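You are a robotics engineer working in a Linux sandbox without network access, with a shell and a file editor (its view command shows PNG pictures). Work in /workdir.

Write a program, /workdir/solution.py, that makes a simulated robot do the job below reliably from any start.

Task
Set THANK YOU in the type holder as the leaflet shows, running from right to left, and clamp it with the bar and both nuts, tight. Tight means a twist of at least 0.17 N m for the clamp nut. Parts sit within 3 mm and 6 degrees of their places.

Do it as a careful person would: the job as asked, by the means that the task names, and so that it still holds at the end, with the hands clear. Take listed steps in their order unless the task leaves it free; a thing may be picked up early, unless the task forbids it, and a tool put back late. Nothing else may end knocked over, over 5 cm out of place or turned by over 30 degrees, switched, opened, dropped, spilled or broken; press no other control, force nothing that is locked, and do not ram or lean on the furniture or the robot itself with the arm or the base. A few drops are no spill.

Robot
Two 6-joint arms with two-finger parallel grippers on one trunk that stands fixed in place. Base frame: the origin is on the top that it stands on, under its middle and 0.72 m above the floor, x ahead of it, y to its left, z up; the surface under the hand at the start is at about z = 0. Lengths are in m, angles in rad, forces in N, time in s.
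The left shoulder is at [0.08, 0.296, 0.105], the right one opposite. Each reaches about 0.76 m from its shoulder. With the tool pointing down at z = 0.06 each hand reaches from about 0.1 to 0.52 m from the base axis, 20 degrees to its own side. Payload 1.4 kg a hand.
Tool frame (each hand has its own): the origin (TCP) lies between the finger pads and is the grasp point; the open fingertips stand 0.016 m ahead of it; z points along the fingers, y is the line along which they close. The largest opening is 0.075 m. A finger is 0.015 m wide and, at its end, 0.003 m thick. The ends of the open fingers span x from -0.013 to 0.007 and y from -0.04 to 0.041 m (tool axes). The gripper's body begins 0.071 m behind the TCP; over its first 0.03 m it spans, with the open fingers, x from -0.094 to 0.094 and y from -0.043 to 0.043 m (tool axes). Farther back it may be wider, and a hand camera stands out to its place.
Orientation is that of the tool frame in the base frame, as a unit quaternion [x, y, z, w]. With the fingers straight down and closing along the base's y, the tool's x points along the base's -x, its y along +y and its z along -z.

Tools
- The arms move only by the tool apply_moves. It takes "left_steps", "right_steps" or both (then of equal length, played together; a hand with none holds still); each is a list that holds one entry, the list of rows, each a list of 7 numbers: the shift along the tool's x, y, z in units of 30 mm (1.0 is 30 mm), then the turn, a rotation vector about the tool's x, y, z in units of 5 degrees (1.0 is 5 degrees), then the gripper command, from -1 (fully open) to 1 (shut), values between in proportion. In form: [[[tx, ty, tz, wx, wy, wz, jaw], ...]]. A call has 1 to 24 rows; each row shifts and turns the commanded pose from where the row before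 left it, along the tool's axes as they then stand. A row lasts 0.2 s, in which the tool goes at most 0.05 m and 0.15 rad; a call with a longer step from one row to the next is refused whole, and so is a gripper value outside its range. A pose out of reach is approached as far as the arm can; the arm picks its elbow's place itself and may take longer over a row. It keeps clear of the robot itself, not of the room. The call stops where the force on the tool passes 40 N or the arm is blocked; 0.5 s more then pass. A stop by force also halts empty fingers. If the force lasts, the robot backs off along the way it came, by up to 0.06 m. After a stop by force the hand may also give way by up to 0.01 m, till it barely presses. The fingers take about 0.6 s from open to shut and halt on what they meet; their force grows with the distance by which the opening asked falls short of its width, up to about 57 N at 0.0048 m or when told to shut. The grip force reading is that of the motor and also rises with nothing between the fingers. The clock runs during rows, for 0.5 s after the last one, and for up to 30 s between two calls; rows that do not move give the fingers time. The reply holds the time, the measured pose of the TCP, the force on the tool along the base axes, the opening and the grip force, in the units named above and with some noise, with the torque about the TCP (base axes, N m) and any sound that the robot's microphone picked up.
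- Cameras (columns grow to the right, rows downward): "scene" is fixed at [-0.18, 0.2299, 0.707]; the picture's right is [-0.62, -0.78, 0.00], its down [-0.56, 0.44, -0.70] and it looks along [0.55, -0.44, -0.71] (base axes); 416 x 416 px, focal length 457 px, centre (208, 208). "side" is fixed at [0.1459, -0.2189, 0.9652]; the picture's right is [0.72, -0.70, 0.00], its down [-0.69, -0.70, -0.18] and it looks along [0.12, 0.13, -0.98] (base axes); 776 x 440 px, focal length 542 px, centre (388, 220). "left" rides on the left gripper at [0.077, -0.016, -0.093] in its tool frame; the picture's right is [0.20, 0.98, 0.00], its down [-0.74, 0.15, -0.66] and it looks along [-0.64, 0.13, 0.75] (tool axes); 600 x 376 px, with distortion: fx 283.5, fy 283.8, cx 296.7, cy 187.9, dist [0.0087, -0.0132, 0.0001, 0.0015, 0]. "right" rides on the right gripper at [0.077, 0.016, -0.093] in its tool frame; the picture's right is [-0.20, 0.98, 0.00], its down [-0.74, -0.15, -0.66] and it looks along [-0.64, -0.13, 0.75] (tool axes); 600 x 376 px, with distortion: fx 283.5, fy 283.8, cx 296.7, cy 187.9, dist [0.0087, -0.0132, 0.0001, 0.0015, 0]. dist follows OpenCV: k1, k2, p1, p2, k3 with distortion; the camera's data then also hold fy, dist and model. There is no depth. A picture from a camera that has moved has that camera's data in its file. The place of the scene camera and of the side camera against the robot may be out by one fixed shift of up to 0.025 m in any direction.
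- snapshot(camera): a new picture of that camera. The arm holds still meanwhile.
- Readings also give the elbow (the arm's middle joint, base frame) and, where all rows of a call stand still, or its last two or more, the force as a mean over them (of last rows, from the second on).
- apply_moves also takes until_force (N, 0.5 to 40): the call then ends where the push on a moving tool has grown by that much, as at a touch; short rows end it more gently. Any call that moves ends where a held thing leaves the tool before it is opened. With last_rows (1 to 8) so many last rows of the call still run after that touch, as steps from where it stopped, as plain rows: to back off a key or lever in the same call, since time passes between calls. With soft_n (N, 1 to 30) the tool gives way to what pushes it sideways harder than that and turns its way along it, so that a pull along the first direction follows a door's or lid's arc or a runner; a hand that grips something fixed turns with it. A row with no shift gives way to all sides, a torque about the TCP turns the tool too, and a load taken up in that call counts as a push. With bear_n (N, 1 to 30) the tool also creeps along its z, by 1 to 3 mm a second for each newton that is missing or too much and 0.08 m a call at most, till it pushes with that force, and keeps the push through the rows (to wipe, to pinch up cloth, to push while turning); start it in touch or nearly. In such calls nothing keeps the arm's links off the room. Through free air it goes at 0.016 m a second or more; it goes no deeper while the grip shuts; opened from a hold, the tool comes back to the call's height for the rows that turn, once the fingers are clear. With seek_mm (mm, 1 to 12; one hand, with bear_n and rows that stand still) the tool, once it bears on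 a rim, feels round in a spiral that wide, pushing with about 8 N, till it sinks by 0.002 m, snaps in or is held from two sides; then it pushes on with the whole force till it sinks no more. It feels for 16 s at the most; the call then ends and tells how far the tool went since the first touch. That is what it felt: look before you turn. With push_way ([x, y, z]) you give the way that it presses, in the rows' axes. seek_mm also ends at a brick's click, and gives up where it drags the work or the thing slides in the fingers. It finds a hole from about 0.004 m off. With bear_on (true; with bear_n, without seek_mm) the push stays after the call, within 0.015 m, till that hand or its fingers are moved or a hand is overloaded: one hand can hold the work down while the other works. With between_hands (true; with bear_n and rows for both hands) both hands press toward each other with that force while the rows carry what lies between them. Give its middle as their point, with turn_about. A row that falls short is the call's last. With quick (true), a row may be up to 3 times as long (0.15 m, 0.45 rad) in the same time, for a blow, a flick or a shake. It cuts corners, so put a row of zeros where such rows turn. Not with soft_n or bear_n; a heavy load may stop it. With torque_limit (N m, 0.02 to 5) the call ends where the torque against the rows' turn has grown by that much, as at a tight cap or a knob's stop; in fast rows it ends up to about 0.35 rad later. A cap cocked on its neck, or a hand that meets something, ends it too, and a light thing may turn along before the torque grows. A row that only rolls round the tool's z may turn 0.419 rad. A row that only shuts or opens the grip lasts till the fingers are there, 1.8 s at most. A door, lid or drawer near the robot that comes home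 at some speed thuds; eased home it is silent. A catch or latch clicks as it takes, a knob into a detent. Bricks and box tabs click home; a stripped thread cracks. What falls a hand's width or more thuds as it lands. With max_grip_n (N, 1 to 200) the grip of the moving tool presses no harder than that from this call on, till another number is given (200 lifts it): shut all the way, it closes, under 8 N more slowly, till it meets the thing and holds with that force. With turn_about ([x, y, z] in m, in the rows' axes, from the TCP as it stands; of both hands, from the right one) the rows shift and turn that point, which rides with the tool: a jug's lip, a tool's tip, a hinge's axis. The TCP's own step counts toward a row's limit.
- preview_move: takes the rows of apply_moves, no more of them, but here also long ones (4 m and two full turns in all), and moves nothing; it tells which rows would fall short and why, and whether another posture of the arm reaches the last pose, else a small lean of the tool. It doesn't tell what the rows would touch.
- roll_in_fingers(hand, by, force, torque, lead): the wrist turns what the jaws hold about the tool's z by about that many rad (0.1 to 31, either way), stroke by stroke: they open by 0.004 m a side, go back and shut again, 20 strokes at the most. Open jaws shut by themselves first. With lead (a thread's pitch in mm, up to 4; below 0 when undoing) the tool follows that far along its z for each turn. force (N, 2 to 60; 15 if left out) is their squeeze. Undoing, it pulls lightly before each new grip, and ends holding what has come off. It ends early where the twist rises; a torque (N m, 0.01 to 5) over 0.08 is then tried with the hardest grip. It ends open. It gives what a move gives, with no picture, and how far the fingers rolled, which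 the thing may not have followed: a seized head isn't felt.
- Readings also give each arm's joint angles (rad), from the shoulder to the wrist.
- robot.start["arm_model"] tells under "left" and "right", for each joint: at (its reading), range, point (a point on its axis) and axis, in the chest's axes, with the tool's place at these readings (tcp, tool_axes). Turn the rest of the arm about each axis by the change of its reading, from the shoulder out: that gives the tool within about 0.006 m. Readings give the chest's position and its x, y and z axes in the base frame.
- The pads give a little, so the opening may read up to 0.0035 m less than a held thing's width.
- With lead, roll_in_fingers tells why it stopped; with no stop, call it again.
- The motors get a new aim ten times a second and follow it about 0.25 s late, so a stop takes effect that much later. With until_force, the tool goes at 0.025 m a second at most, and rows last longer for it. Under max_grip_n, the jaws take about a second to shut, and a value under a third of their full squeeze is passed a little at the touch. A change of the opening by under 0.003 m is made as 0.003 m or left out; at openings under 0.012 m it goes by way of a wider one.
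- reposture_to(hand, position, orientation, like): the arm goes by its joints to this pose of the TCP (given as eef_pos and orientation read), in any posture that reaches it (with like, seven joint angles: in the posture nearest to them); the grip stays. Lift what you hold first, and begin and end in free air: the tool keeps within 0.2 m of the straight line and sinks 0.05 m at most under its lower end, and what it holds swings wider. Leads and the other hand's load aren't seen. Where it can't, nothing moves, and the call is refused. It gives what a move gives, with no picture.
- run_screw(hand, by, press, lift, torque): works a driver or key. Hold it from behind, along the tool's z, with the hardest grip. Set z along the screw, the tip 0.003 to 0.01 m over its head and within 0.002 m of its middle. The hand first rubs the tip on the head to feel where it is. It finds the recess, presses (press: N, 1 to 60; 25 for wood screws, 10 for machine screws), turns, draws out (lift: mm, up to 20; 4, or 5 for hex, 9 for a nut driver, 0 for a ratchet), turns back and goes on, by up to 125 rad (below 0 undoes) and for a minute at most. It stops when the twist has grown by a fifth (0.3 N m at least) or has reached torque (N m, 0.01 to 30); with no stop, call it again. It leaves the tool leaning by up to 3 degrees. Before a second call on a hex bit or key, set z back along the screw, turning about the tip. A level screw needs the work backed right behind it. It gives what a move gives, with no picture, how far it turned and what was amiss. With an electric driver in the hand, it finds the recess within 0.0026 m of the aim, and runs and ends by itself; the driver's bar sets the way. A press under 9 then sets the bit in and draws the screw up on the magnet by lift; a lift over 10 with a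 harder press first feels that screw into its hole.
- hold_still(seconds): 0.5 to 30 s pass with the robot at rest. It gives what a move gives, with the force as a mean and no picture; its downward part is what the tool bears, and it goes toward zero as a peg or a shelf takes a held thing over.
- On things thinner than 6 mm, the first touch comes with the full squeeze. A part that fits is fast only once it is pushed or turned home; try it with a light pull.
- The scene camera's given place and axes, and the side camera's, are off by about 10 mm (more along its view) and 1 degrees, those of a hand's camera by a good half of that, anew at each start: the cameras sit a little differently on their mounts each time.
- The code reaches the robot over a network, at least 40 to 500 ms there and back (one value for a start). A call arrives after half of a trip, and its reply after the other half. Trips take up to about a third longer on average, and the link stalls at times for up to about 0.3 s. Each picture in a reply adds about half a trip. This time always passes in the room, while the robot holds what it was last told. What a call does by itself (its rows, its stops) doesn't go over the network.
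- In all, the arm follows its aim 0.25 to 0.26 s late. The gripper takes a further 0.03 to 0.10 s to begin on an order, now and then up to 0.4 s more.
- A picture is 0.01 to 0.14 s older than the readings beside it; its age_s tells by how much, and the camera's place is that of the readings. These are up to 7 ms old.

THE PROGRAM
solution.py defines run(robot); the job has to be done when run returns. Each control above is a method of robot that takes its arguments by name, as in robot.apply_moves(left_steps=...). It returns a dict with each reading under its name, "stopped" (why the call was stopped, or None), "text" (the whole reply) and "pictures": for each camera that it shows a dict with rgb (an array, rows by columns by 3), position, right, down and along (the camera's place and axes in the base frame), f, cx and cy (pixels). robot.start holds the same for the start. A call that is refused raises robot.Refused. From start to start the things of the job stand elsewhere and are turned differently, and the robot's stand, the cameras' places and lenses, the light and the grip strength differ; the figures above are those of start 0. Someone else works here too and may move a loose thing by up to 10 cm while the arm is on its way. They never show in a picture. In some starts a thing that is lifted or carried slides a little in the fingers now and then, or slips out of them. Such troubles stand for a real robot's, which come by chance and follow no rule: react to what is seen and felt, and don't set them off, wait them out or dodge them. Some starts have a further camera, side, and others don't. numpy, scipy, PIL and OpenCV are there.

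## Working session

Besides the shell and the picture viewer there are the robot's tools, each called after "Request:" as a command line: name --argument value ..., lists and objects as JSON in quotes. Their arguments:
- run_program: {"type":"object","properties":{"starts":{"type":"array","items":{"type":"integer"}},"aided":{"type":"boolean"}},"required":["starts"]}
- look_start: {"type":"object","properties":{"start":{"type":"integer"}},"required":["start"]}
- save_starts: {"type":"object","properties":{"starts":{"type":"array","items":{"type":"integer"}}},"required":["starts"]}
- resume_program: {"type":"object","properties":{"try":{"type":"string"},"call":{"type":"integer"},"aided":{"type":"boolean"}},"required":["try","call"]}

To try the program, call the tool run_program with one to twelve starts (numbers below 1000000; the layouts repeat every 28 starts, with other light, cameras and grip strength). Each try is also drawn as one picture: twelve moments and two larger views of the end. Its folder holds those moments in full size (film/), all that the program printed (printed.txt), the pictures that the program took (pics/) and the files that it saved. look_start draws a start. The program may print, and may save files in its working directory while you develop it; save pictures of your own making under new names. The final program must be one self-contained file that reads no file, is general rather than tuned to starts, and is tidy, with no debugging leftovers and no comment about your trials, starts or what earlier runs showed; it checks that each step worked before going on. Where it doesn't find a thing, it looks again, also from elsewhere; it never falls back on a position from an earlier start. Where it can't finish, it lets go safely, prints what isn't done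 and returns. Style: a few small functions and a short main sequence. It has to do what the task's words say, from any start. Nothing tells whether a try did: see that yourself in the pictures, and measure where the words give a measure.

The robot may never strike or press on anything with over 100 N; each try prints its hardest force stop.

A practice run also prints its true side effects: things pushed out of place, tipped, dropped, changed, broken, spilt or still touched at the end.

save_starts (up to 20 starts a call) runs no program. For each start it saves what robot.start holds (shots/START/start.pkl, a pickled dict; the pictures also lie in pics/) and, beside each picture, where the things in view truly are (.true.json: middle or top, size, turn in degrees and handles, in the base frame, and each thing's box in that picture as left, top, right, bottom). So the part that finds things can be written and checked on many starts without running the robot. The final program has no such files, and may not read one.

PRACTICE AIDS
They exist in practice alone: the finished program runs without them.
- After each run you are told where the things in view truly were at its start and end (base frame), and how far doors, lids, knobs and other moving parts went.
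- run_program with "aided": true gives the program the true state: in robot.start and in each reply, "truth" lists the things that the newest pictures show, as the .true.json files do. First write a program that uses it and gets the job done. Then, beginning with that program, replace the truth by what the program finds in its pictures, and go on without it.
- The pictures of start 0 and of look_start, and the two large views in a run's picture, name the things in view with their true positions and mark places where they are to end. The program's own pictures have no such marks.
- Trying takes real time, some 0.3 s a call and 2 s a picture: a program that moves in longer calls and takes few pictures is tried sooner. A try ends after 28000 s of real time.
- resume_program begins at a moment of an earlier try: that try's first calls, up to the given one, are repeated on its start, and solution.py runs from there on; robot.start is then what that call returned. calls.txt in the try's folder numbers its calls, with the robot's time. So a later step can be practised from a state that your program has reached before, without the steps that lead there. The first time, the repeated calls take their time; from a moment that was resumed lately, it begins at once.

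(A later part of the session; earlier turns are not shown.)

```bash
cd /workdir; cat src/g_bench.py src/h_hands.py
```

```text
# ---------------------------------------------------------------- what lies on the table

ROW = [SPACER, *map(LETTERS.get, 'THANK'), SPACER, *map(LETTERS.get, 'YOU'), SPACER]  # from the right, as the leaflet shows
KIT = [*ROW, BAR, NUT, NUT]
FIXED = [HOLDER, *RESTS, *STUDS]
SLOTTED = [box(SLOT_X, SLOT_Y, (0, SLOT_Z)), *[box(HOLDER_X, y, (0, HOLDER_Z)) for y in zip(HOLDER_Y, SLOT_Y)],
           *[box(x, HOLDER_Y, (0, HOLDER_Z)) for x in zip(HOLDER_X, SLOT_X)]]
ON_HOLDER = grid(np.linspace(-.105, .105, 7), [-.018, .018], [HOLDER_Z + .008])
TABLE = grid(np.arange(-.32, .33, .03), np.arange(-.23, .22, .03), [.015])


def apart(a, b):
    return np.linalg.norm((np.asarray(a) - b)[..., :2], axis=-1)


def vacant(points, solids):
    return np.all([solid.distance(points) > 2.5 * MM for solid in solids if solid is not HOLDER], 0)


class Bench:
    """The arm and what it knows of the parts: those still loose, those in place and the one in the hand."""

    def __init__(self, arm):
        self.arm, self.loose, self.placed, self.surveys = arm, [], [], 0
        self.held = self.grip = self.goals = None
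        self.doubtful = []  # places that may not be free
        self.spoilt = []  # tool poses at which a grasp failed

    @property
    def carried(self):
        """The pose of the held part."""
        return self.arm.tool @ inv(self.grip)

    def solids(self, but=None):
        return FIXED + [solid for part in self.loose + self.placed if part is not but for solid in part.solids]

    def relief(self, but=None):
        return Relief([MAT, *SLOTTED, *self.solids(but)[1:], *self.arm.walls])

    def survey(self, views=()):
        """Look over the whole table, each time from other places and a little farther out."""
        arm, scale = self.arm, [1 + .09 * (self.surveys % 3)] * 2 + [1]
        targets = grid(np.linspace(-.27, .27, 7), np.linspace(-.17, .17, 5), [.015]) * scale
        views = [*views, *take_views(arm, choose_views(arm, targets, TABLE * scale, .21, 22 - len(views), views))]
        self.surveys += 1
        arm.walls[0] = find_leaflet(views)
        if all(part.shape is not BAR for part in self.placed):
            bar = find_bar(views, FIXED, arm.walls, self.candidates(BAR))
            self.loose = [part for part in self.loose if part.shape is not BAR] + [bar]
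        self.scan(views, np.zeros(3), np.inf)
        self.loose.sort(key=lambda part: -part.score)

    def scan(self, views, middle, radius):
        """Recognise anew the small parts that lie about a place. Missing ones are sought on the holder too."""
        known = [part for part in self.loose if part.shape is not BAR and apart(part.middle, middle) < radius]
        tried = [part.middle for part in known if self.examine(part.middle, views, part)]
        lost = len(tried) < len(known)
        for _ in range(2):
            places = suspects(views, self.solids(), self.arm.walls)
            for place in places[apart(places, middle) < radius][:25]:
                if all(apart(place, other) > .008 for other in tried) and all(apart(place, part.middle) > .016 for part in self.loose):
                    tried.append(place)
                    self.examine(place, views)
        if lost or radius == np.inf and self.surveys > 1:
            for place in ON_HOLDER[apart(ON_HOLDER, middle) < radius]:
                self.examine(place, views)

    def examine(self, place, views, former=None):
        """Note the part that the views show at a place, if any, instead of a former one."""
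        solids = self.solids(former)
        views = nearest_views(views, place, solids)
        if len(views) < 2:
            return False
        span = 18 if ground(place) > MAT_Z else 9
        shifts = grid(*[np.arange(-span, span + 1, 1.8) * MM] * 2, [0])
        shifts = shifts[vacant(place + shifts, solids) | ~shifts.round(4).any(1)]
        part = recognise(place, shifts, views, solids + [MAT])
        self.loose = [other for other in self.loose if other is not former]
        found = part.score > (15 if ground(part.middle) == SLOT_Z else 22) and part.support > .51 and vacant(part.middle, solids)
        if found or former: print('examine', found, former and former.shape.name, part.shape.name, part.middle * 1000, round(np.arccos(min(1, part.pose[2, 2])) / DEG), round(part.score), round(part.support, 2), len(views))  #DEV
        if found:
            self.loose.append(part)
        elif former:
            self.doubtful.append(place)
        return found

    def close_views(self, part):
        """Views of a part's place from several sides."""
        long = part.shape is BAR
        targets = carry(part.pose, part.shape.middle + np.outer([-.09, 0, .09] if long else [0], EX))
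        cells = (targets[:, None] + grid([-.02, 0, .02], [-.02, 0, .02], [0])).reshape(-1, 3)
        return take_views(self.arm, choose_views(self.arm, targets, cells, .17, 3 + long))

    def inspect(self, part):
        """Look at a loose part's place and note what is there now."""
        views = self.close_views(part)
        if part.shape is not BAR:
            self.scan(views, part.middle, .06)
        else:
            self.loose.remove(part)
            bar = fit_bar(part.pose @ frame(place=BAR.middle), views, self.solids())
            print('inspect bar', gap(bar.pose, part.pose) * np.repeat([1000, 57.3], 3), round(bar.score), round(bar.support, 2))  #DEV
            self.loose += [bar] * bool(bar.support > .45)

    def candidates(self, shape):
        kinds = [shape] + sorted(UNREAD * (shape.name in LETTERS), key=lambda kind: abs(kind.width - shape.width))
        return sorted((part for kind in kinds for part in self.loose if part.shape is kind), key=lambda part: ground(part.middle) <= MAT_Z)

    def oddities(self):
        """The loose parts that are most likely mistaken: those of which there are too many, and those that fit worst."""
        shapes = [part.shape for part in self.loose + self.placed]
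        return sorted(self.loose, key=lambda part: (shapes.count(part.shape) <= KIT.count(part.shape), part.support))

    def find(self, shape):
        """A loose part of a shape, or else a type that can't be read as it lies, just seen from close by."""
        for tries in range(6):
            count = len(self.loose)
            for part in self.candidates(shape)[:1] or self.oddities()[:tries]:
                with contextlib.suppress(Trouble):
                    self.inspect(part)
                for found in self.candidates(shape):
                    if apart(found.middle, part.middle) < .06:
                        return found
            if len(self.loose) < count or not self.candidates(shape):
                self.survey()
        raise Failure(f'the {shape.name} is not found')

    def sight(self, part, views):
        """Whether close views show a part about where it should be; if so, its pose is corrected."""
        turns = nudge(np.tile(part.pose, (7, 1, 1)), np.outer(np.arange(-3, 4) * 6 * DEG * (part.shape is not NUT), np.eye(6)[5]))
        poses = search(part.shape, turns, grid(*[np.arange(-8, 9) * MM] * 2, [0]), views, 2)
        solids, spread = self.solids(part), LEVEL if views[0].support > LOCATED else LOOSE
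        fits = refine(part.shape, np.vstack([poses, part.pose[None]]), views, solids, spread)
        found = max(fits, key=lambda fit: (vacant(fit.middle, solids), fit.score))
        print('sight', part.shape.name, gap(found.pose, part.pose) * np.repeat([1000, 57.3], 3), round(found.score), round(found.support, 2), round(views[0].support, 2))  #DEV
        if found.support > .45:
            part.pose = found.pose
        return found.support > .45

    def free_places(self, part):
        """Places on the mat with room around them, the best first; for the bar, its rests."""
        if part.shape is BAR:
            return [np.array([0, .12, .018])]
        places = grid(np.arange(-.24, .241, .01), np.arange(-.06, .15, .01), [MAT_Z])
        room = np.min([solid.distance(places + .006 * EZ) for solid in self.solids(part)] +
                      [np.maximum(apart(places, place) - .015, .02) for place in self.doubtful], 0)
        costs = .05 * apart(places, [0, 0, 0]) - np.minimum(room, .045)
        return places[distinct(frame(place=places / 15), costs, 3)]

    def release(self, pose):
        """Note that the held part has left the hand, about at a pose."""
        part, self.held = self.held, None
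        part.pose = pose
        self.loose.insert(0, part)
        return part

    def accept(self, part):
        self.loose.remove(part)
        self.placed.append(part)


# ---------------------------------------------------------------- picking and placing

ROUGHLY, CLOSELY = MM * np.array([[2.5, 2.5, 3, 30, 30, 30], [1.2, 1.2, 1, 25, 25, 25]])
FIRM, SLID, TURNED = MM * np.array([[.8, .3, .1, 10, 12, 10], [.2, .3, 2, 10, 80, 10], [1, .5, .7, 30, 80, 30]])
SLANTS = DEG * np.array([0 * EX, *sorted(grid([0, 15, -15, 30, -30], [0], [0, 20, -20]), key=np.linalg.norm)])
SKEWS = frame(SLANTS, PINCH) @ frame(place=-PINCH)  # where room is short, the fingers open less or come askew
SPARES = np.r_[2 * SLACK, SLACK, SLACK + .02 * np.linalg.norm(SLANTS[2:], axis=1)]
PENALTIES = np.r_[0, 3.3, 4 + 10 * np.linalg.norm(SLANTS[2:], axis=1)]


def check_hold(bench):
    """Look at the held part and correct the tool's pose on it, allowing for a slide in the fingers."""
    arm, shape, pose = bench.arm, bench.held.shape, inv(bench.grip)
    view = copy.copy(look(arm))
    view.pose = view.mount

    def fit(across, outward, pitches, spread):
        steps = grid(across, [0], outward, [0], pitches, [0]) * np.repeat([MM, DEG], 3)
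        return refine(shape, frame(steps[:, 3:], steps[:, :3] + PINCH) @ shifted(pose, -PINCH), [view], [], spread, (3, 2))[0]

    kept, across = (fit(shifts, [0], [0], FIRM) for shifts in ([-.8, 0, .8], np.arange(-6, 7, 1.5)))
    moved = max(across, fit([0], range(-4, 9, 2), range(-18, 19, 9), SLID), key=lambda part: part.score)
    scores = round(kept.score), round(moved.score), 'MOVED' * int(moved.score > 1.45 * kept.score + 3)  #DEV
    if moved.score > 1.45 * kept.score + 3:
        found = refine(shape, moved.pose[None], [view], [], TURNED)[0]
    else:
        found = across if across.score > kept.score + 4 else kept
    print('hold', shape.name, gap(found.pose, pose) * np.repeat([1000, 57.3], 3), *scores[:2], round(found.support, 2), arm.width, scores[2])  #DEV
    if arm.width < 0 or found.support < .3:
        raise Trouble(f'the {shape.name} is not in the hand')
    bench.grip = inv(found.pose)


def grasp(bench, part, aims, openings, grips, widths):
    """Pick a part up at the first of some aims that the arm gets to. The fingers centre it and square it to the grip."""
    arm = bench.arm
    arm.opening = openings[0]
    try:
        chosen = approach(arm, part.pose @ aims, HOVER)
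    except Trouble:
        bench.spoilt += 2 * list(part.pose @ aims)
        raise
    aim, arm.opening = aims[chosen], openings[chosen]
    bench.spoilt.append(part.pose @ aim)
    for height, leeway in ((.012, ROUGHLY), (0, CLOSELY)):
        if not bench.sight(part, [look(arm)]):
            raise Trouble(f'the {part.shape.name} is not where it was')
        arm.reach(lifted(part.pose @ aim, height), leeway)
    error = gap(inv(part.pose @ aim) @ arm.tool, np.eye(4)) * [1, 0, 1, 0, 1, 0]
    arm.grip(0)
    bench.loose.remove(part)
    bench.held, bench.grip = part, grips[chosen] @ frame(error[3:], error[:3])
    arm.follow(shifted(arm.tool, HOVER * EZ))
    print('grasp', chosen, round(widths[chosen] * 1000, 1), arm.width * 1000)  #DEV
    check_hold(bench)
    if not -3.5 * MM < arm.width - widths[chosen] < 1.5 * MM:
        raise Trouble(f'the {part.shape.name} is askew in the hand')
    bench.spoilt.pop()


def carry_over(bench, poses, height):
    """Bring the held part to a height over the first of some poses that the arm gets to; gives its index."""
    return approach(bench.arm, poses @ bench.grip, height, [carry(inv(bench.grip), bench.held.shape.corners)])


def let_go(bench, pose, slack=4 * MM):
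    """Relax the arm, open the fingers a little and draw them off the part, which is left at a pose."""
    bench.arm.jump(bench.arm.joints)
    bench.arm.grip(bench.arm.width + 2 * slack)
    part = bench.release(pose)
    bench.arm.follow(lifted(bench.arm.tool, HOVER))
    return part


class Plan:
    """The ways to get a part to one of its goals from each grip, directly or by stops for a new grip."""

    def __init__(self, bench, part, goals):
        self.bench, self.part, self.goals = bench, part, goals
        self.grips, self.widths, self.holds = grips_of(part.shape)
        self.relief, self.places, self.stops, self.efforts = bench.relief(part), list(bench.free_places(part)), [], []
        self.onward = self.final = self.finishing(self.grips, self.widths, 1.5 * MM).min(0)

    def finishing(self, grips, widths, margin):
        """For each goal and grip, the effort of bringing the part into all of the goal's poses."""
        arm, fit = self.bench.arm, fit_for_work(self.part.shape, grips, margin, bool(self.bench.placed))
        costs, relief = np.full((len(self.goals), len(grips)), np.inf), Relief(arm.walls)
        costs[:, fit] = np.max([[effort(arm, pose @ grips[fit], widths[fit], relief) for pose in goal] for goal in self.goals], 1)
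        return costs + 5 * grips[:, 0, 2] ** 2

    def extend(self):
        """Take the stops at one more place into account."""
        shape, place = self.part.shape, self.places.pop(0)
        upward = self.part.pose[2, 2]
        rests = shape.rests[:1 if upward > .7 or shape is BAR else 4 if upward > -.3 else 6]
        yaws = {BAR: (0, 180), NUT: range(0, 360, 60)}.get(shape, range(0, 360, 30))
        self.stops += [Stop(shape, rest, yaw * DEG, place) for rest in rests for yaw in yaws]
        self.efforts += [stop.efforts(self.bench.arm, self.grips, self.widths, self.relief) for stop in self.stops[len(self.efforts):]]
        self.onward = weigh_stops(self.stops, self.efforts, self.holds, self.final)

    def taking(self, skew, spare):
        """For each grip, the cost of taking the part as it lies with the fingers askew and opened by a spare width."""
        aims = self.grips @ skew
        costs = effort(self.bench.arm, self.part.pose @ aims, self.widths + spare - 2 * SLACK, self.relief) + self.holds
        for i in np.flatnonzero(np.isfinite(costs)):
            costs[i] += 0 if clear_of(self.part.shape.solids, aims[i, None], self.widths[i] + spare) > MM else np.inf
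        for tool in self.bench.spoilt:
            costs += 3 * np.exp(-np.sum((gap(self.part.pose @ aims, tool) / np.repeat([.01, .25], 3)) ** 2, 1))
        return costs

    def first_grips(self, directly):
        """The best ways to take the part: the tool's aims and openings, and the grips and widths that result."""
        taking = []
        for penalty, skew, spare in zip(PENALTIES, SKEWS, SPARES):
            if penalty < np.min(taking, initial=np.inf) + 3:
                taking.append(self.taking(skew, spare) + penalty)
        while self.places and np.isfinite(taking).any() and (taking + self.onward).min() > (14 if self.stops else 5.5 * directly):
            self.extend()
        costs, aims = (taking + self.onward).ravel(), (self.grips @ SKEWS[:len(taking), None]).reshape(-1, 4, 4)
        best = distinct(aims, costs, 20)
        if not best:
            raise Trouble(f'there is no way to grip the {self.part.shape.name}')
        ways, grips = np.divmod(best, len(self.grips))
        print('plan', self.part.shape.name, len(self.stops), costs.min().round(1), 'way', ways[0], len(taking), np.ravel(taking)[best[0]].round(1), 'tool z', (self.part.pose @ aims[best[0]])[:3, 2], aims[best[0]][:3, 3] * 1000)  #DEV
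        return aims[best], self.widths[grips] + SPARES[ways], self.grips[grips], self.widths[grips]

    def next_stops(self):
        """The best poses to release the held part in, and those that it comes to rest in."""
        arm, costs = self.bench.arm, []
        while True:
            costs += [stop.efforts(arm, self.bench.grip[None], np.array([arm.width]), self.relief)[:, 0] for stop in self.stops[len(costs):]]
            totals = np.array([cost + min(stop.rest, 50) for stop, each in zip(self.stops, costs) for cost in each])
            if not self.places or totals.min(initial=np.inf) < 14:
                break
            self.extend()
        poses = np.array([(release, stop.pose) for stop in self.stops for release in stop.releases])
        return poses[distinct(poses[:, 0], totals, 8)].swapaxes(0, 1)


def set_down(bench, plan):
    """Put the held part down where it can be gripped better."""
    arm, (releases, rests) = bench.arm, plan.next_stops()
    best = carry_over(bench, releases, .02)
    print('set_down', best, releases[best][:3, 3] * 1000, releases[best][:3, 2], (releases[best] @ bench.grip)[:3, 2])  #DEV
    with contextlib.suppress(Trouble):
        check_hold(bench)
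    arm.reach(shifted(releases[best], .005 * EZ) @ bench.grip, ROUGHLY)
    if gap(bench.carried, releases[best])[2] > .01:
        bench.doubtful.append(releases[best][:3, 3])
        raise Trouble('something is in the way')
    arm.follow(shifted(releases[best], -2 * MM * EZ) @ bench.grip)
    let_go(bench, rests[best])


def fetch(bench, shape, goals):
    """Get a part into the hand so that it can be put at one of the goals, regripping as needed.

    A goal is a list of poses that the part has to take. Gives the first pose of the goal chosen.
    """
    bench.goals = goals
    for _ in range(7):
        part = bench.find(shape)
        plan = Plan(bench, part, goals)
        grasp(bench, part, *plan.first_grips(part.shape is shape))
        costs = plan.finishing(bench.grip[None], np.array([bench.arm.width]), 0)[:, 0]
        if part.shape is shape and costs.min() < min([np.inf] + [stop.rest + 2 for stop in plan.stops]):
            return goals[costs.argmin(), 0]
        set_down(bench, plan)
    raise Trouble(f'the {shape.name} could not be gripped well')


def rise(arm):
    with contextlib.suppress(Trouble):
        arm.swing(raised(arm, arm.joints), free=False, pace=.4)


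def recover(bench):
    """After a mishap, put down what is in the hand, or note where it was lost, and get the hand clear."""
    arm, part = bench.arm, bench.held
    for _ in range(3):
        if bench.held and arm.width > 0:
            rise(arm)
            with contextlib.suppress(Trouble):
                set_down(bench, Plan(bench, part, bench.goals))
    if arm.opening == 0:
        arm.grip(max(arm.width, .02) + 2 * SLACK)
    if bench.held:
        place = bench.carried[:3, 3]
        bench.release(grounded(part.shape, bench.carried, np.r_[place[:2], ground(place)]))
    rise(arm)


def attempt(step, bench, *arguments):
    """Do a step, starting it anew after a mishap, and with a fresh survey after several."""
    for tries_left in range(7, -1, -1):
        try:
            if tries_left in (4, 1):
                bench.survey()
            return step(bench, *arguments)
        except (Trouble, ValueError, IndexError) as trouble:
            print(f'{step.__name__}: {trouble}')
            if not isinstance(trouble, Trouble): import traceback; print(traceback.format_exc())  #DEV
            recover(bench)
            if not tries_left:
                raise Failure(trouble) from trouble
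```

View /workdir/runs/041_start164/film.png

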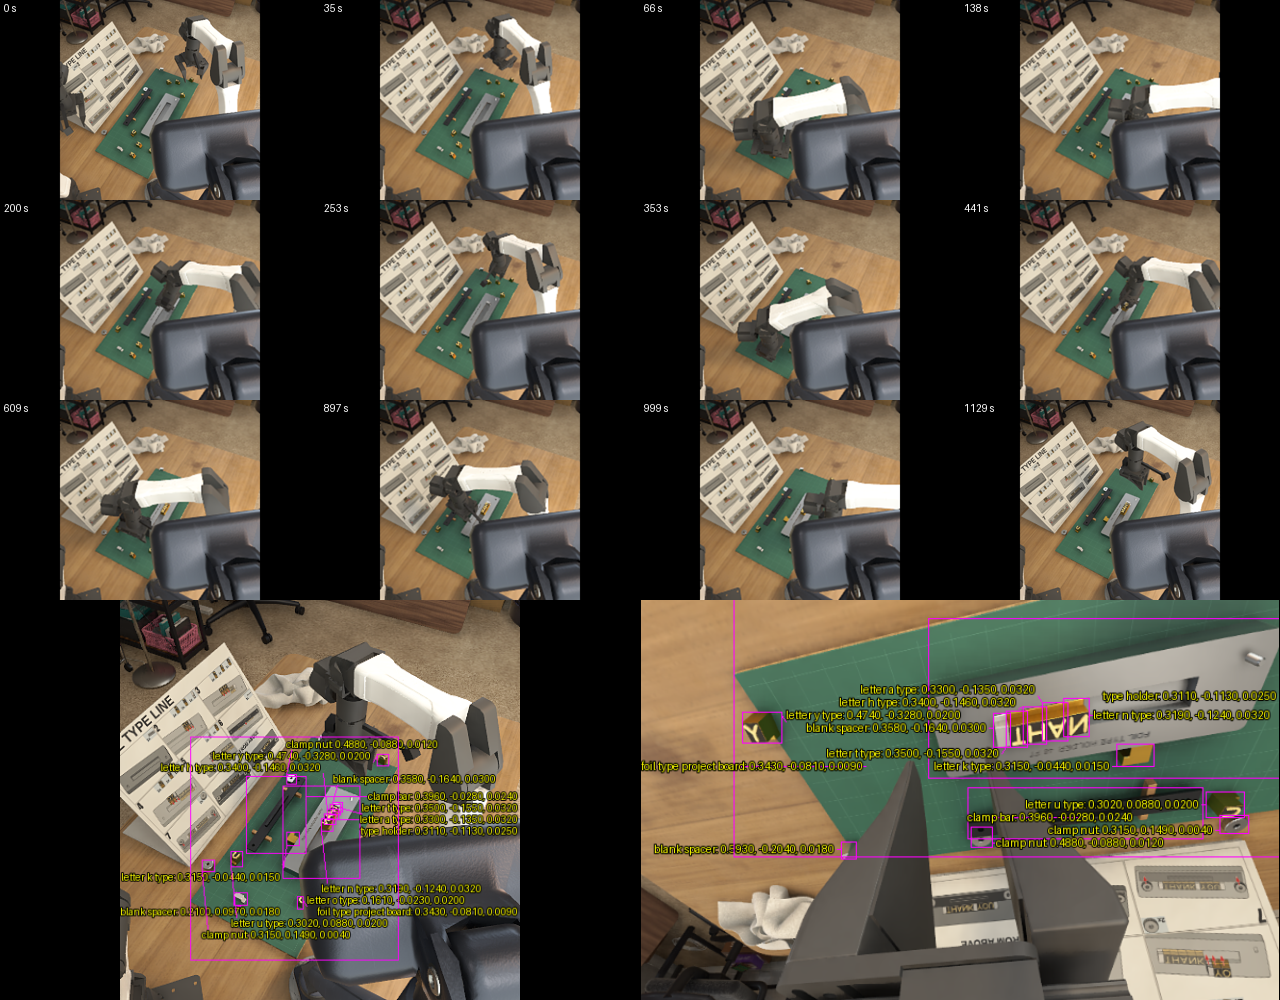

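```bash
cd /workdir; cat src/f_grips.py; for d in runs/03[4-9]_start* runs/041_start*; do n=$(grep -c 'cut.*left the tool' $d/out.txt); m=$(grep -c MOVED $d/out.txt); echo -n "${d##*/}:$n/$m "; done
```

```text
# ---------------------------------------------------------------- grips and their planning

PINCH = .012 * EZ
PAD = MM * grid([-3.5, -.5, 2.5, 5.5], [0], [9, 12, 15])
SLACK = 5 * MM
HOVER = .028


def skin(solid, step):
    """Points on a solid's corners and on the lines between them."""
    return np.vstack([solid.corners, along(list(itertools.combinations(solid.corners, 2)), step)[:, 0]])


def thinned(points, step):
    return points[np.unique((points / step).round(), axis=0, return_index=True)[1]]


FINGER_SKIN = np.vstack([thinned(skin(Solid(part), step), step) for part, step in zip(FINGER, (.004, .011, .016))])
BODY_SKIN = np.vstack([thinned(skin(solid, .016), .016 + .02 * i) for i, solid in enumerate([PALM, *WRIST])])
HAND_SKIN = np.vstack([*both_fingers(FINGER_SKIN, 0), BODY_SKIN])
HAND_DOUBT = .025 * np.linalg.norm(HAND_SKIN - PINCH, axis=1, keepdims=True) * EZ
HAND_SIDE = np.repeat([.5, -.5, 0], [len(FINGER_SKIN), len(FINGER_SKIN), len(BODY_SKIN)])[:, None] * EY


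def hand_points(tools, widths):
    return carry(tools, HAND_SKIN + HAND_SIDE * np.reshape(widths, (-1, 1, 1)))


def clear_of(solids, tools, width):
    points = carry(tools, np.vstack(both_fingers(FINGER_SKIN[FINGER_SKIN[:, 2] > -.02], width)))
    return np.min([solid.distance(points).min(1) for solid in solids], 0)


class Relief:
    """The heights of solids on a millimetre grid, widened by several margins."""

    SIZE, MARGINS = 1200, (1, 2, 4, 7)

    def __init__(self, solids):
        heights = np.zeros((self.SIZE, self.SIZE), np.float32)
        for solid in solids:
            i, j = np.mgrid[tuple(map(slice, self.cells(solid.corners.min(0)), np.add(self.cells(solid.corners.max(0)), 1)))]
            points = np.dstack([i - self.SIZE / 2, j - self.SIZE / 2, 0 * i]) * MM
            roof = solid.normals[:, 2] > 1e-3
            points[..., 2] = ((points @ solid.normals[roof].T + solid.offsets[roof]) / -solid.normals[roof, 2]).min(-1)
            heights[i, j] = np.maximum(heights[i, j], points[..., 2] * (solid.distance(points) < .3 * MM))
        self.layers = np.dstack([cv2.dilate(heights, cv2.getStructuringElement(cv2.MORPH_ELLIPSE, (2 * m + 1, 2 * m + 1)))
                                 for m in self.MARGINS])

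    def cells(self, points):
        return tuple(np.clip(np.round(points[..., k] / MM).astype(int) + self.SIZE // 2, 0, self.SIZE - 1) for k in (0, 1))

    def headroom(self, points):
        """For each margin, how far a set of points stays above the solids."""
        return (points[..., 2:] - self.layers[self.cells(points)]).min(-2)


def pinches(shape, seats, width, pitches, offsets, heights):
    """Grips in a shape's frame: tool poses, widths and the cost of a poor hold.

    The fingers close along the y axis of a seat, at offsets along its x axis. They go as far down
    its z axis as the shape allows, and stay some heights above that.
    """
    local = frame(place=np.outer(offsets, EX) * MM)[:, None] @ down(0., np.array(pitches) * DEG) @ frame(place=-PINCH)
    tools = (seats[:, None] @ local.reshape(-1, 4, 4)).reshape(-1, 4, 4)
    ups = np.repeat(seats[:, :3, 2], len(tools) // len(seats), 0) * MM

    def free(tools):
        return np.minimum(*[clear_of(shape.solids, tools, width + 2 * slack) for slack in (1.2 * MM, SLACK)]) > 1.1 * MM

    for _ in range(8):
        tools = shifted(tools, .5 * ups * ~free(tools)[:, None])
    tools = np.concatenate([shifted(tools, height * ups) for height in heights])
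    cover = np.any([solid.distance(carry(tools, PAD)) < .3 * MM for solid in shape.solids], 0).mean(1)
    good = (cover > .3) & free(tools)
    snag = (shape is not BAR) & (clear_of(shape.solids, tools, width + SLACK) < 2.2 * MM)
    return tools[good], np.full(good.sum(), width), (3 * (1 - cover) ** 2 + 1.5 * snag)[good]


def seats(yaws, place, roll=0):
    """Seats for grips at a place in millimetres, rolled about the shape's x axis."""
    return frame(roll * DEG * EX, np.array(place) * MM) @ frame(np.outer(yaws, EZ) * DEG)


@functools.cache
def grips_of(shape):
    if shape is NUT:
        kinds = [(seats(range(0, 360, 15), (0, 0, 6)), 2 * NUT_RADIUS, range(-70, 71, 10), (-2, 0, 2), (0, 1, 2, 3))]
    elif shape is BAR:
        pitches, offsets = range(-40, 41, 10), (0, -20, 20, -40, 40)
        kinds = [(seats((0, 180), (0, 0, 9.6)), .006, pitches, offsets, (0, 1.4))]
        kinds += [(seats((0, 180), (0, -9 * side, 2), 90 * side), .004, pitches, offsets, (0, 1.4)) for side in (1, -1)]
        for roll in (22, 30, 38, 46):
            width = .015 * np.cos(roll * DEG) + .012 * np.sin(roll * DEG)
            kinds += [(seats((0, 180), (0, -4.5 * side, 6), roll * side), width, pitches, offsets, (-1, 0, 1)) for side in (1, -1)]
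    else:
        around, top = range(0, 360, 8), 20 if shape is SPACER else 23
        kinds = [(seats((0, 180), (0, 2.5, 14.8)), .018, range(0, 360, 6), np.linspace(-4.4, 4.4, 9), (0, 1.7)),
                 (seats((90, 270), (0, 2.5, 6.5)), shape.width, around, (-2.5, 0, 2.5), (0, 5, 9.5)),
                 (seats((90, 270), (0, -4.5, 6.5)), shape.width, around, (-2, 2), (0, 3, 8)),
                 (seats((0, 180), (0, 2.5, top / 2), 90), top * MM, around, (-3.5, -2, 0, 2, 3.5), (0,))]
    return [np.concatenate(column) for column in zip(*[pinches(shape, *kind) for kind in kinds])]


def fit_for_work(shape, tools, margin, beside):
    """Which grips let a part be put into its final place, perhaps beside another type."""
    square = np.abs(tools[:, 1, 1]) > .98
    if shape is NUT:
        return (tools[:, 2, 2] < -.99) & (np.linalg.norm(tools[:, :2, 3], axis=1) < .004 - margin) & (tools[:, 2, 3] < .0215 - margin)
    if shape is BAR:
        return square & (tools[:, 2, 2] < -.85) & (np.abs(tools[:, 0, 3] + PINCH[2] * tools[:, 0, 2]) < .03)
    neighbour, rim = box((shape.width / 2, .03), (-.0095, .0145), (0, .023)), box((-.2, .2), (-.1, .1), (0, .0102))
    return square & (tools[:, 2, 2] < -.8) & (clear_of([rim, neighbour][:1 + beside], tools, .018) > margin)


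def effort(arm, tools, widths, relief):
    """How awkward it is to bring the open hand to poses; infinite where it can't be done."""
    cost = np.full(len(tools), np.inf)
    able = np.flatnonzero(tools[:, 2, 2] < -.5)
    headroom = relief.headroom(hand_points(tools[able], widths[able] + 2 * SLACK) - HAND_DOUBT)
    able, headroom = able[headroom[:, 0] > 0], headroom[headroom[:, 0] > 0]
    if len(able):
        room = arm.solve(np.stack([tools[able], lifted(tools[able], HOVER)]))[1].min(0)
        tight = np.clip(1 - headroom / .003, 0, 1) @ [1, 1.5, .8, .7] + 3 * np.maximum(0, 1 - room / .2)
        lean = np.linalg.norm(tools[able, :2, 2], axis=1)
        cost[able] = np.where(room > .04, tight + 1.5 * lean + 5 * lean ** 3, np.inf)
    return cost


class Stop:
    """A way to set a part down in between: the pose it comes to rest in and those it may be released in."""

    def __init__(self, shape, rest, yaw, place):
        size = np.ptp(carry(rest, shape.corners), axis=0)
        safe = np.minimum(np.arctan(size[[1, 0, 1, 0], None] / size[2]) / DEG - 15, 33)
        count, angles = {NUT: (6, (20, 40)), BAR: (2, (15, 30, 42, 54))}.get(shape, (4, [safe]))
        leans = np.vstack([0 * EX, *[angle * DEG * heading(np.arange(count) * 2 * np.pi / count) for angle in angles]])
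        self.releases = grounded(shape, frame(yaw * EZ) @ frame(leans) @ rest, place)
        self.pose, self.penalties, self.rest = self.releases[0], 2.3 * np.linalg.norm(leans, axis=1) ** .5, np.inf

    def efforts(self, arm, tools, widths, relief):
        return np.array([effort(arm, pose @ tools, widths, relief) for pose in self.releases]) + self.penalties[:, None]


def weigh_stops(stops, efforts, holds, final):
    """The cost of getting a part to its place from each grip, by way of as many stops as it takes."""
    onward = final
    for _ in range(3):
        for stop, costs in zip(stops, efforts):
            stop.rest = 4 + (costs[0] + holds + onward).min()
        onward = np.min([final] + [costs.min(0) + stop.rest for stop, costs in zip(stops, efforts)], 0)
    return onward
034_start65:0/0 034_start68:0/1 034_start70:0/0 034_start72:0/1 034_start74:0/0 034_start81:0/1 034_start83:0/0 034_start87:0/2 035_start60:0/0 035_start71:0/0 036_start105:0/1 036_start111:0/1 036_start115:0/3 036_start84:0/0 036_start95:0/1 036_start97:0/0 036_start99:0/0 037_start99:0/0 038_start113:0/1 038_start116:0/5 038_start122:0/0 038_start127:1/1 038_start128:0/0 038_start133:0/0 038_start139:0/1 039_start145:0/0 039_start147:0/0 039_start148:0/3 039_start153:0/2 039_start157:0/3 039_start162:1/1 039_start163:0/0 041_start159:0/0 041_start164:1/0 041_start172:2/0 041_start175:1/0 041_start176:0/2 041_start177:0/1 041_start178:1/2 041_start179:2/1 
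```

```bash
cd /workdir; grep -n -i "force" runs/041_start172/out.txt | head; sed -n '/CHECKPOINT 0/,/CHECKPOINT 1/p' runs/041_start172/out.txt | cut -c1-200 | grep -v ' step'; cat src/d_motion.py
```

```text
320:[704] cut stopped in row 1 (right hand): the force on the tool passed its limit at 40 N (the readings are from after the stop); the commanded pose is now the measured one [0.56 0.49 1.54 1.04 1.54 1.38]
[68] CHECKPOINT 0 call 68 t 107.4
[81] examine True spacer spacer [-152.16 -199.97    9.66] 1 80 0.75 3
[81] plan spacer 0 1.7 way 0 1 1.1 tool z [ 0.08 -0.03 -1.  ] [ 3.45  2.5  28.43]
[87] seat_type: there is no way to a pose
[100] examine True spacer spacer [-220.03   77.56   18.08] 0 84 0.74 3
[100] plan spacer 0 0.5 way 0 1 0.0 tool z [-0.01  0.   -1.  ] [-1.1  2.5 28.5]
[104] sight spacer [ 0.08 -0.04 -0.05 -0.01  0.34 -0.49] 38 0.84 0.8
[105]   miss [-0.92  0.86  2.16  0.09  0.02  0.04]
[106] sight spacer [-0.05  0.1  -0.04  0.21  0.2   0.14] 39 0.83 0.78
[107]   miss [-0.23  0.16  0.44 -0.05  0.   -0.04]
[110] grasp 0 18.0 17.0
[111] hold spacer [-0.36 -0.11 -0.02  0.17  0.78 -0.21] 24 29 0.79 0.017 
[115] hold spacer [ 0.06 -0.07  0.02  0.    0.18  0.02] 24 26 0.78 0.017 
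[116]   miss [-0.25  0.24 -0.06 -0.34 -0.14 -0.1 ]
[117] hold spacer [ 0.07  0.14  0.01 -0.07  0.2   0.04] 24 26 0.79 0.017 
[128] sight spacer [ 0.9  -0.45 -0.04  0.13  0.04  0.54] 18 0.75 0.78
[128] CHECKPOINT 1 call 128 t 253.0


# ---------------------------------------------------------------- moving and looking

SAFE_Z = .062
RESTS = [box((x - .004, x + .004), (.095, .145), (MAT_Z, .018)) for x in (-.07, .07)]
STUD_X, STUD_Y, STUD_Z = (.104, -.104), -.022, .042
STUDS = [box((x - .003, x + .003), (STUD_Y - .003, STUD_Y + .003), (HOLDER_Z, STUD_Z)) for x in STUD_X]
WRIST = [box((-.01, .105), (-.005, .04), (-.135, -.088)), box((-.09, 0), (-.045, .045), (-.27, -.105))]


def down(yaw, pitch=0., roll=0.):
    """Tool poses with the fingers down and the camera looking along a heading."""
    yaw, pitch, roll = (np.asarray(angle)[..., None] for angle in (yaw, pitch, roll))
    return frame(yaw * EZ) @ np.diag([-1., 1, -1, 1]) @ frame(pitch * EY) @ frame(roll * EX)


def lifted(tools, height):
    """Tool poses drawn upward, in the plane of the fingers."""
    closing = tools[..., :3, 1]
    return shifted(tools, unit(EZ - closing * closing[..., 2:]) * height)


def leaflet(left=-.33, right=.3):
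    return Solid([(x, y, z) for x in (left, right) for y, z in ((.209, 0), (.4, .265), (.42, 0))])


def furniture(arm):
    """The robot's pole and the arm's own foot, with the room that the robot keeps over the foot's plate."""
    base, foot = arm.ends(arm.state)[0], arm.chain.points[0] * (1 - EZ)
    ring = heading(np.arange(12) * np.pi / 6)
    posts = [np.vstack([ring * radius, ring * radius + height * EZ]) + place
             for place, radius, height in ((0, .055, .045), (0, .043, .12), (0, .028, .8), (foot, .045, .15))]
    return [Solid(carry(base, corners)) for corners in (*posts, foot + grid((-.04, .04), (-.1, .1), (0, .074)))]


def hull(arm, load=()):
    """Points that span the hand and its load, in the tool frame."""
    return np.vstack([solid.corners for solid in hand_solids(max(arm.opening, arm.width)) + WRIST] + list(load))


def aloft(arm, tools, load=(), height=SAFE_Z):
    """Whether the hand and its load are above all parts and off the tall things."""
    points = carry(tools, hull(arm, load))
    return (points[..., 2].min(-1) > height) & np.all([solid.distance(points).min(-1) > .008 for solid in arm.walls], 0)


def raised(arm, joints, load=()):
    """The posture above the given one from which the arm can travel, leaning as far as it must to have room."""
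    tool = arm.tool_at(joints)
    out = unit((tool[:3, 3] - carry(arm.base, arm.chain.points)[0]) * (1 - EZ))
    tools = nudge(tool[None], np.outer(sorted(range(-24, 25, 3), key=abs), np.r_[0 * EZ, np.cross(out, EZ) * DEG]))
    rises = np.maximum(0, SAFE_Z + .01 - carry(tools, hull(arm, load))[..., 2].min(1))
    options, room = arm.solve(shifted(tools, np.outer(rises, EZ)), joints)
    return options[np.argmax(np.minimum(room, .08))] if room.max() > 0 else joints


def route(arm, goal, load=(), then=()):
    """Postures that lead to a goal over all that lies on the table; none if it or those after it can't be reached."""
    start, end = raised(arm, arm.joints, load), raised(arm, goal, load)
    middle = arm.solve(shifted(down(np.pi / 2), [0, -.03, .13]))[0]
    for blend in (0, .25, .5, .75, 1):
        vias = [np.r_[(posture + blend * (middle - posture))[:5], posture[5]] for posture in (start, end)]
        way = [start, *vias, end]
        path = np.concatenate([np.linspace(a, b, 12)[1:-1] for a, b in itertools.pairwise(way) if np.any(a != b)] + [vias])
        if (blend == 1 or aloft(arm, arm.tool_at(path), load, SAFE_Z - .008).all()) and arm.allows([*way, goal], then):
            return [*way, goal]
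    return []


def approach(arm, tools, height, load=()):
    """Travel to a height over the first of some tool poses that the arm can come down to; gives its index."""
    for margin, (index, tool) in itertools.product((1.4, .5), enumerate(tools)):
        (hover, low), room = arm.solve(np.stack([lifted(tool, height), tool]))
        about = low + margin * BAND * np.sign(low - hover) * hadamard(8)[:, 1:7]
        if room.min() > 0 and (way := route(arm, hover, load, about)):
            with contextlib.suppress(Short):
                arm.swing(*way)
                return index
    raise Trouble('there is no way to a pose')


def viewpoints(arm, targets, distance, step):
    """Postures from which the camera sees one of the targets just ahead of the fingers."""
    turns = down(*(grid(np.arange(0, 360, step), [-18, 5, 28], [-25, 0, 25]) * DEG).T)
    rays = [(-.42, 0, .91)] + [(-.5, side, 1.03) for side in (-.4, 0, .4)] * (len(targets) < 5)
    spots = arm.mount[:3, 3] + distance * np.array(rays)
    tools = (frame(place=targets)[:, None, None] @ turns[:, None] @ frame(place=-spots)).reshape(-1, 4, 4)
    tools = tools[aloft(arm, tools, height=.05)]
    joints, room = arm.solve(tools)
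    return joints[room > .1], tools[room > .1]


def choose_views(arm, targets, cells, distance, count, known=()):
    """Postures that show the cells well and from different sides, in a short order."""
    joints, tools = viewpoints(arm, targets, distance, 20 if len(targets) < 5 else 40)
    if not len(joints):
        return []
    lens = View(arm.robot.start['pictures'][arm.side], arm.width)
    lens.pose, lens.mount = arm.mount, arm.mount

    def worth(tool):
        pixels = lens.project(carry(inv(tool), cells))
        rays = cells - (tool @ arm.mount)[..., None, :3, 3]
        sharp = np.minimum(1, distance / np.linalg.norm(rays, axis=-1)) ** 3 * -unit(rays)[..., 2]
        return sharp * lens.sample(cv2.erode(lens.field('free'), np.ones((25, 25)), borderValue=0), pixels), unit(rays)

    def served(gains, rays, gain, ray):
        return gains * (1 - gain * (.45 + .55 * np.exp(-np.linalg.norm(rays - ray, axis=-1) / .5)))

    gains, rays = worth(tools)
    gains *= (1 - .8 * (1 + tools[:, 2, 2]))[:, None]
    for view in known:
        gains = served(gains, rays, *worth(view.tool))
    chosen, order = [], [arm.joints]
    for _ in range(min(count, len(joints))):
        best = (gains.sum(1) / (1 + .1 * np.abs(joints - arm.joints).max(1))).argmax()
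        gains = served(gains, rays, *worth(tools[best]))
        chosen.append(joints[best])
    while chosen:
        order.append(chosen.pop(np.argmin(np.abs((chosen - order[-1]) * [3, 3, 3, 1, 1, 1]).max(1))))
    return order[1:]


def look(arm):
    return arm.locate(arm.snapshot())


def take_views(arm, postures):
    views = []
    for posture in postures:
        with contextlib.suppress(Trouble):
            if way := route(arm, posture):
                arm.swing(*way)
                views.append(look(arm))
    if len(views) < 2:
        raise Trouble('the arm gets to no place to look from')
    return views


def park(arm):
    """Draw the idle hand out sideways if it is behind the leaflet; then lean its arm back and turn it away."""
    x, y, _ = arm.tool[:3, 3]
    joints = arm.solve(shifted(arm.tool, min(0, -.43 - x) * (y > .3) * EX), arm.joints)[0]
    for turn, lean in (joints[:2], (joints[0], -.8), (-.8, -.8), (-1.4, -.3)):
        arm.jump(np.r_[turn, lean, joints[2:]])


def prepare(robot):
    """Park the left arm and calibrate the right one over the mat."""
    pictures = robot.start['pictures']
    holder = find_mat([pictures[name] for name in ('scene', 'side') if name in pictures])
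    park(Arm(robot, 'left', holder))
    arm, views = Arm(robot, 'right', holder), []
    for x, y, yaw in ((.17, -.07, 90), (.1, -.02, 30), (-.05, -.02, 20), (-.12, -.07, 90), (-.1, .04, 165), (.08, .01, 130)):
        joints, room = arm.solve(shifted(down(yaw * DEG + np.array([0, -.3, .3, -.6])), [x, y, .12]))
        with contextlib.suppress(Trouble):
            if room.max() > .03:
                arm.swing(joints[np.argmax(room > .03)])
                views.append(arm.snapshot())
    arm.calibrate(views)
    arm.walls = [leaflet(), *furniture(arm)]
    return arm, views
```

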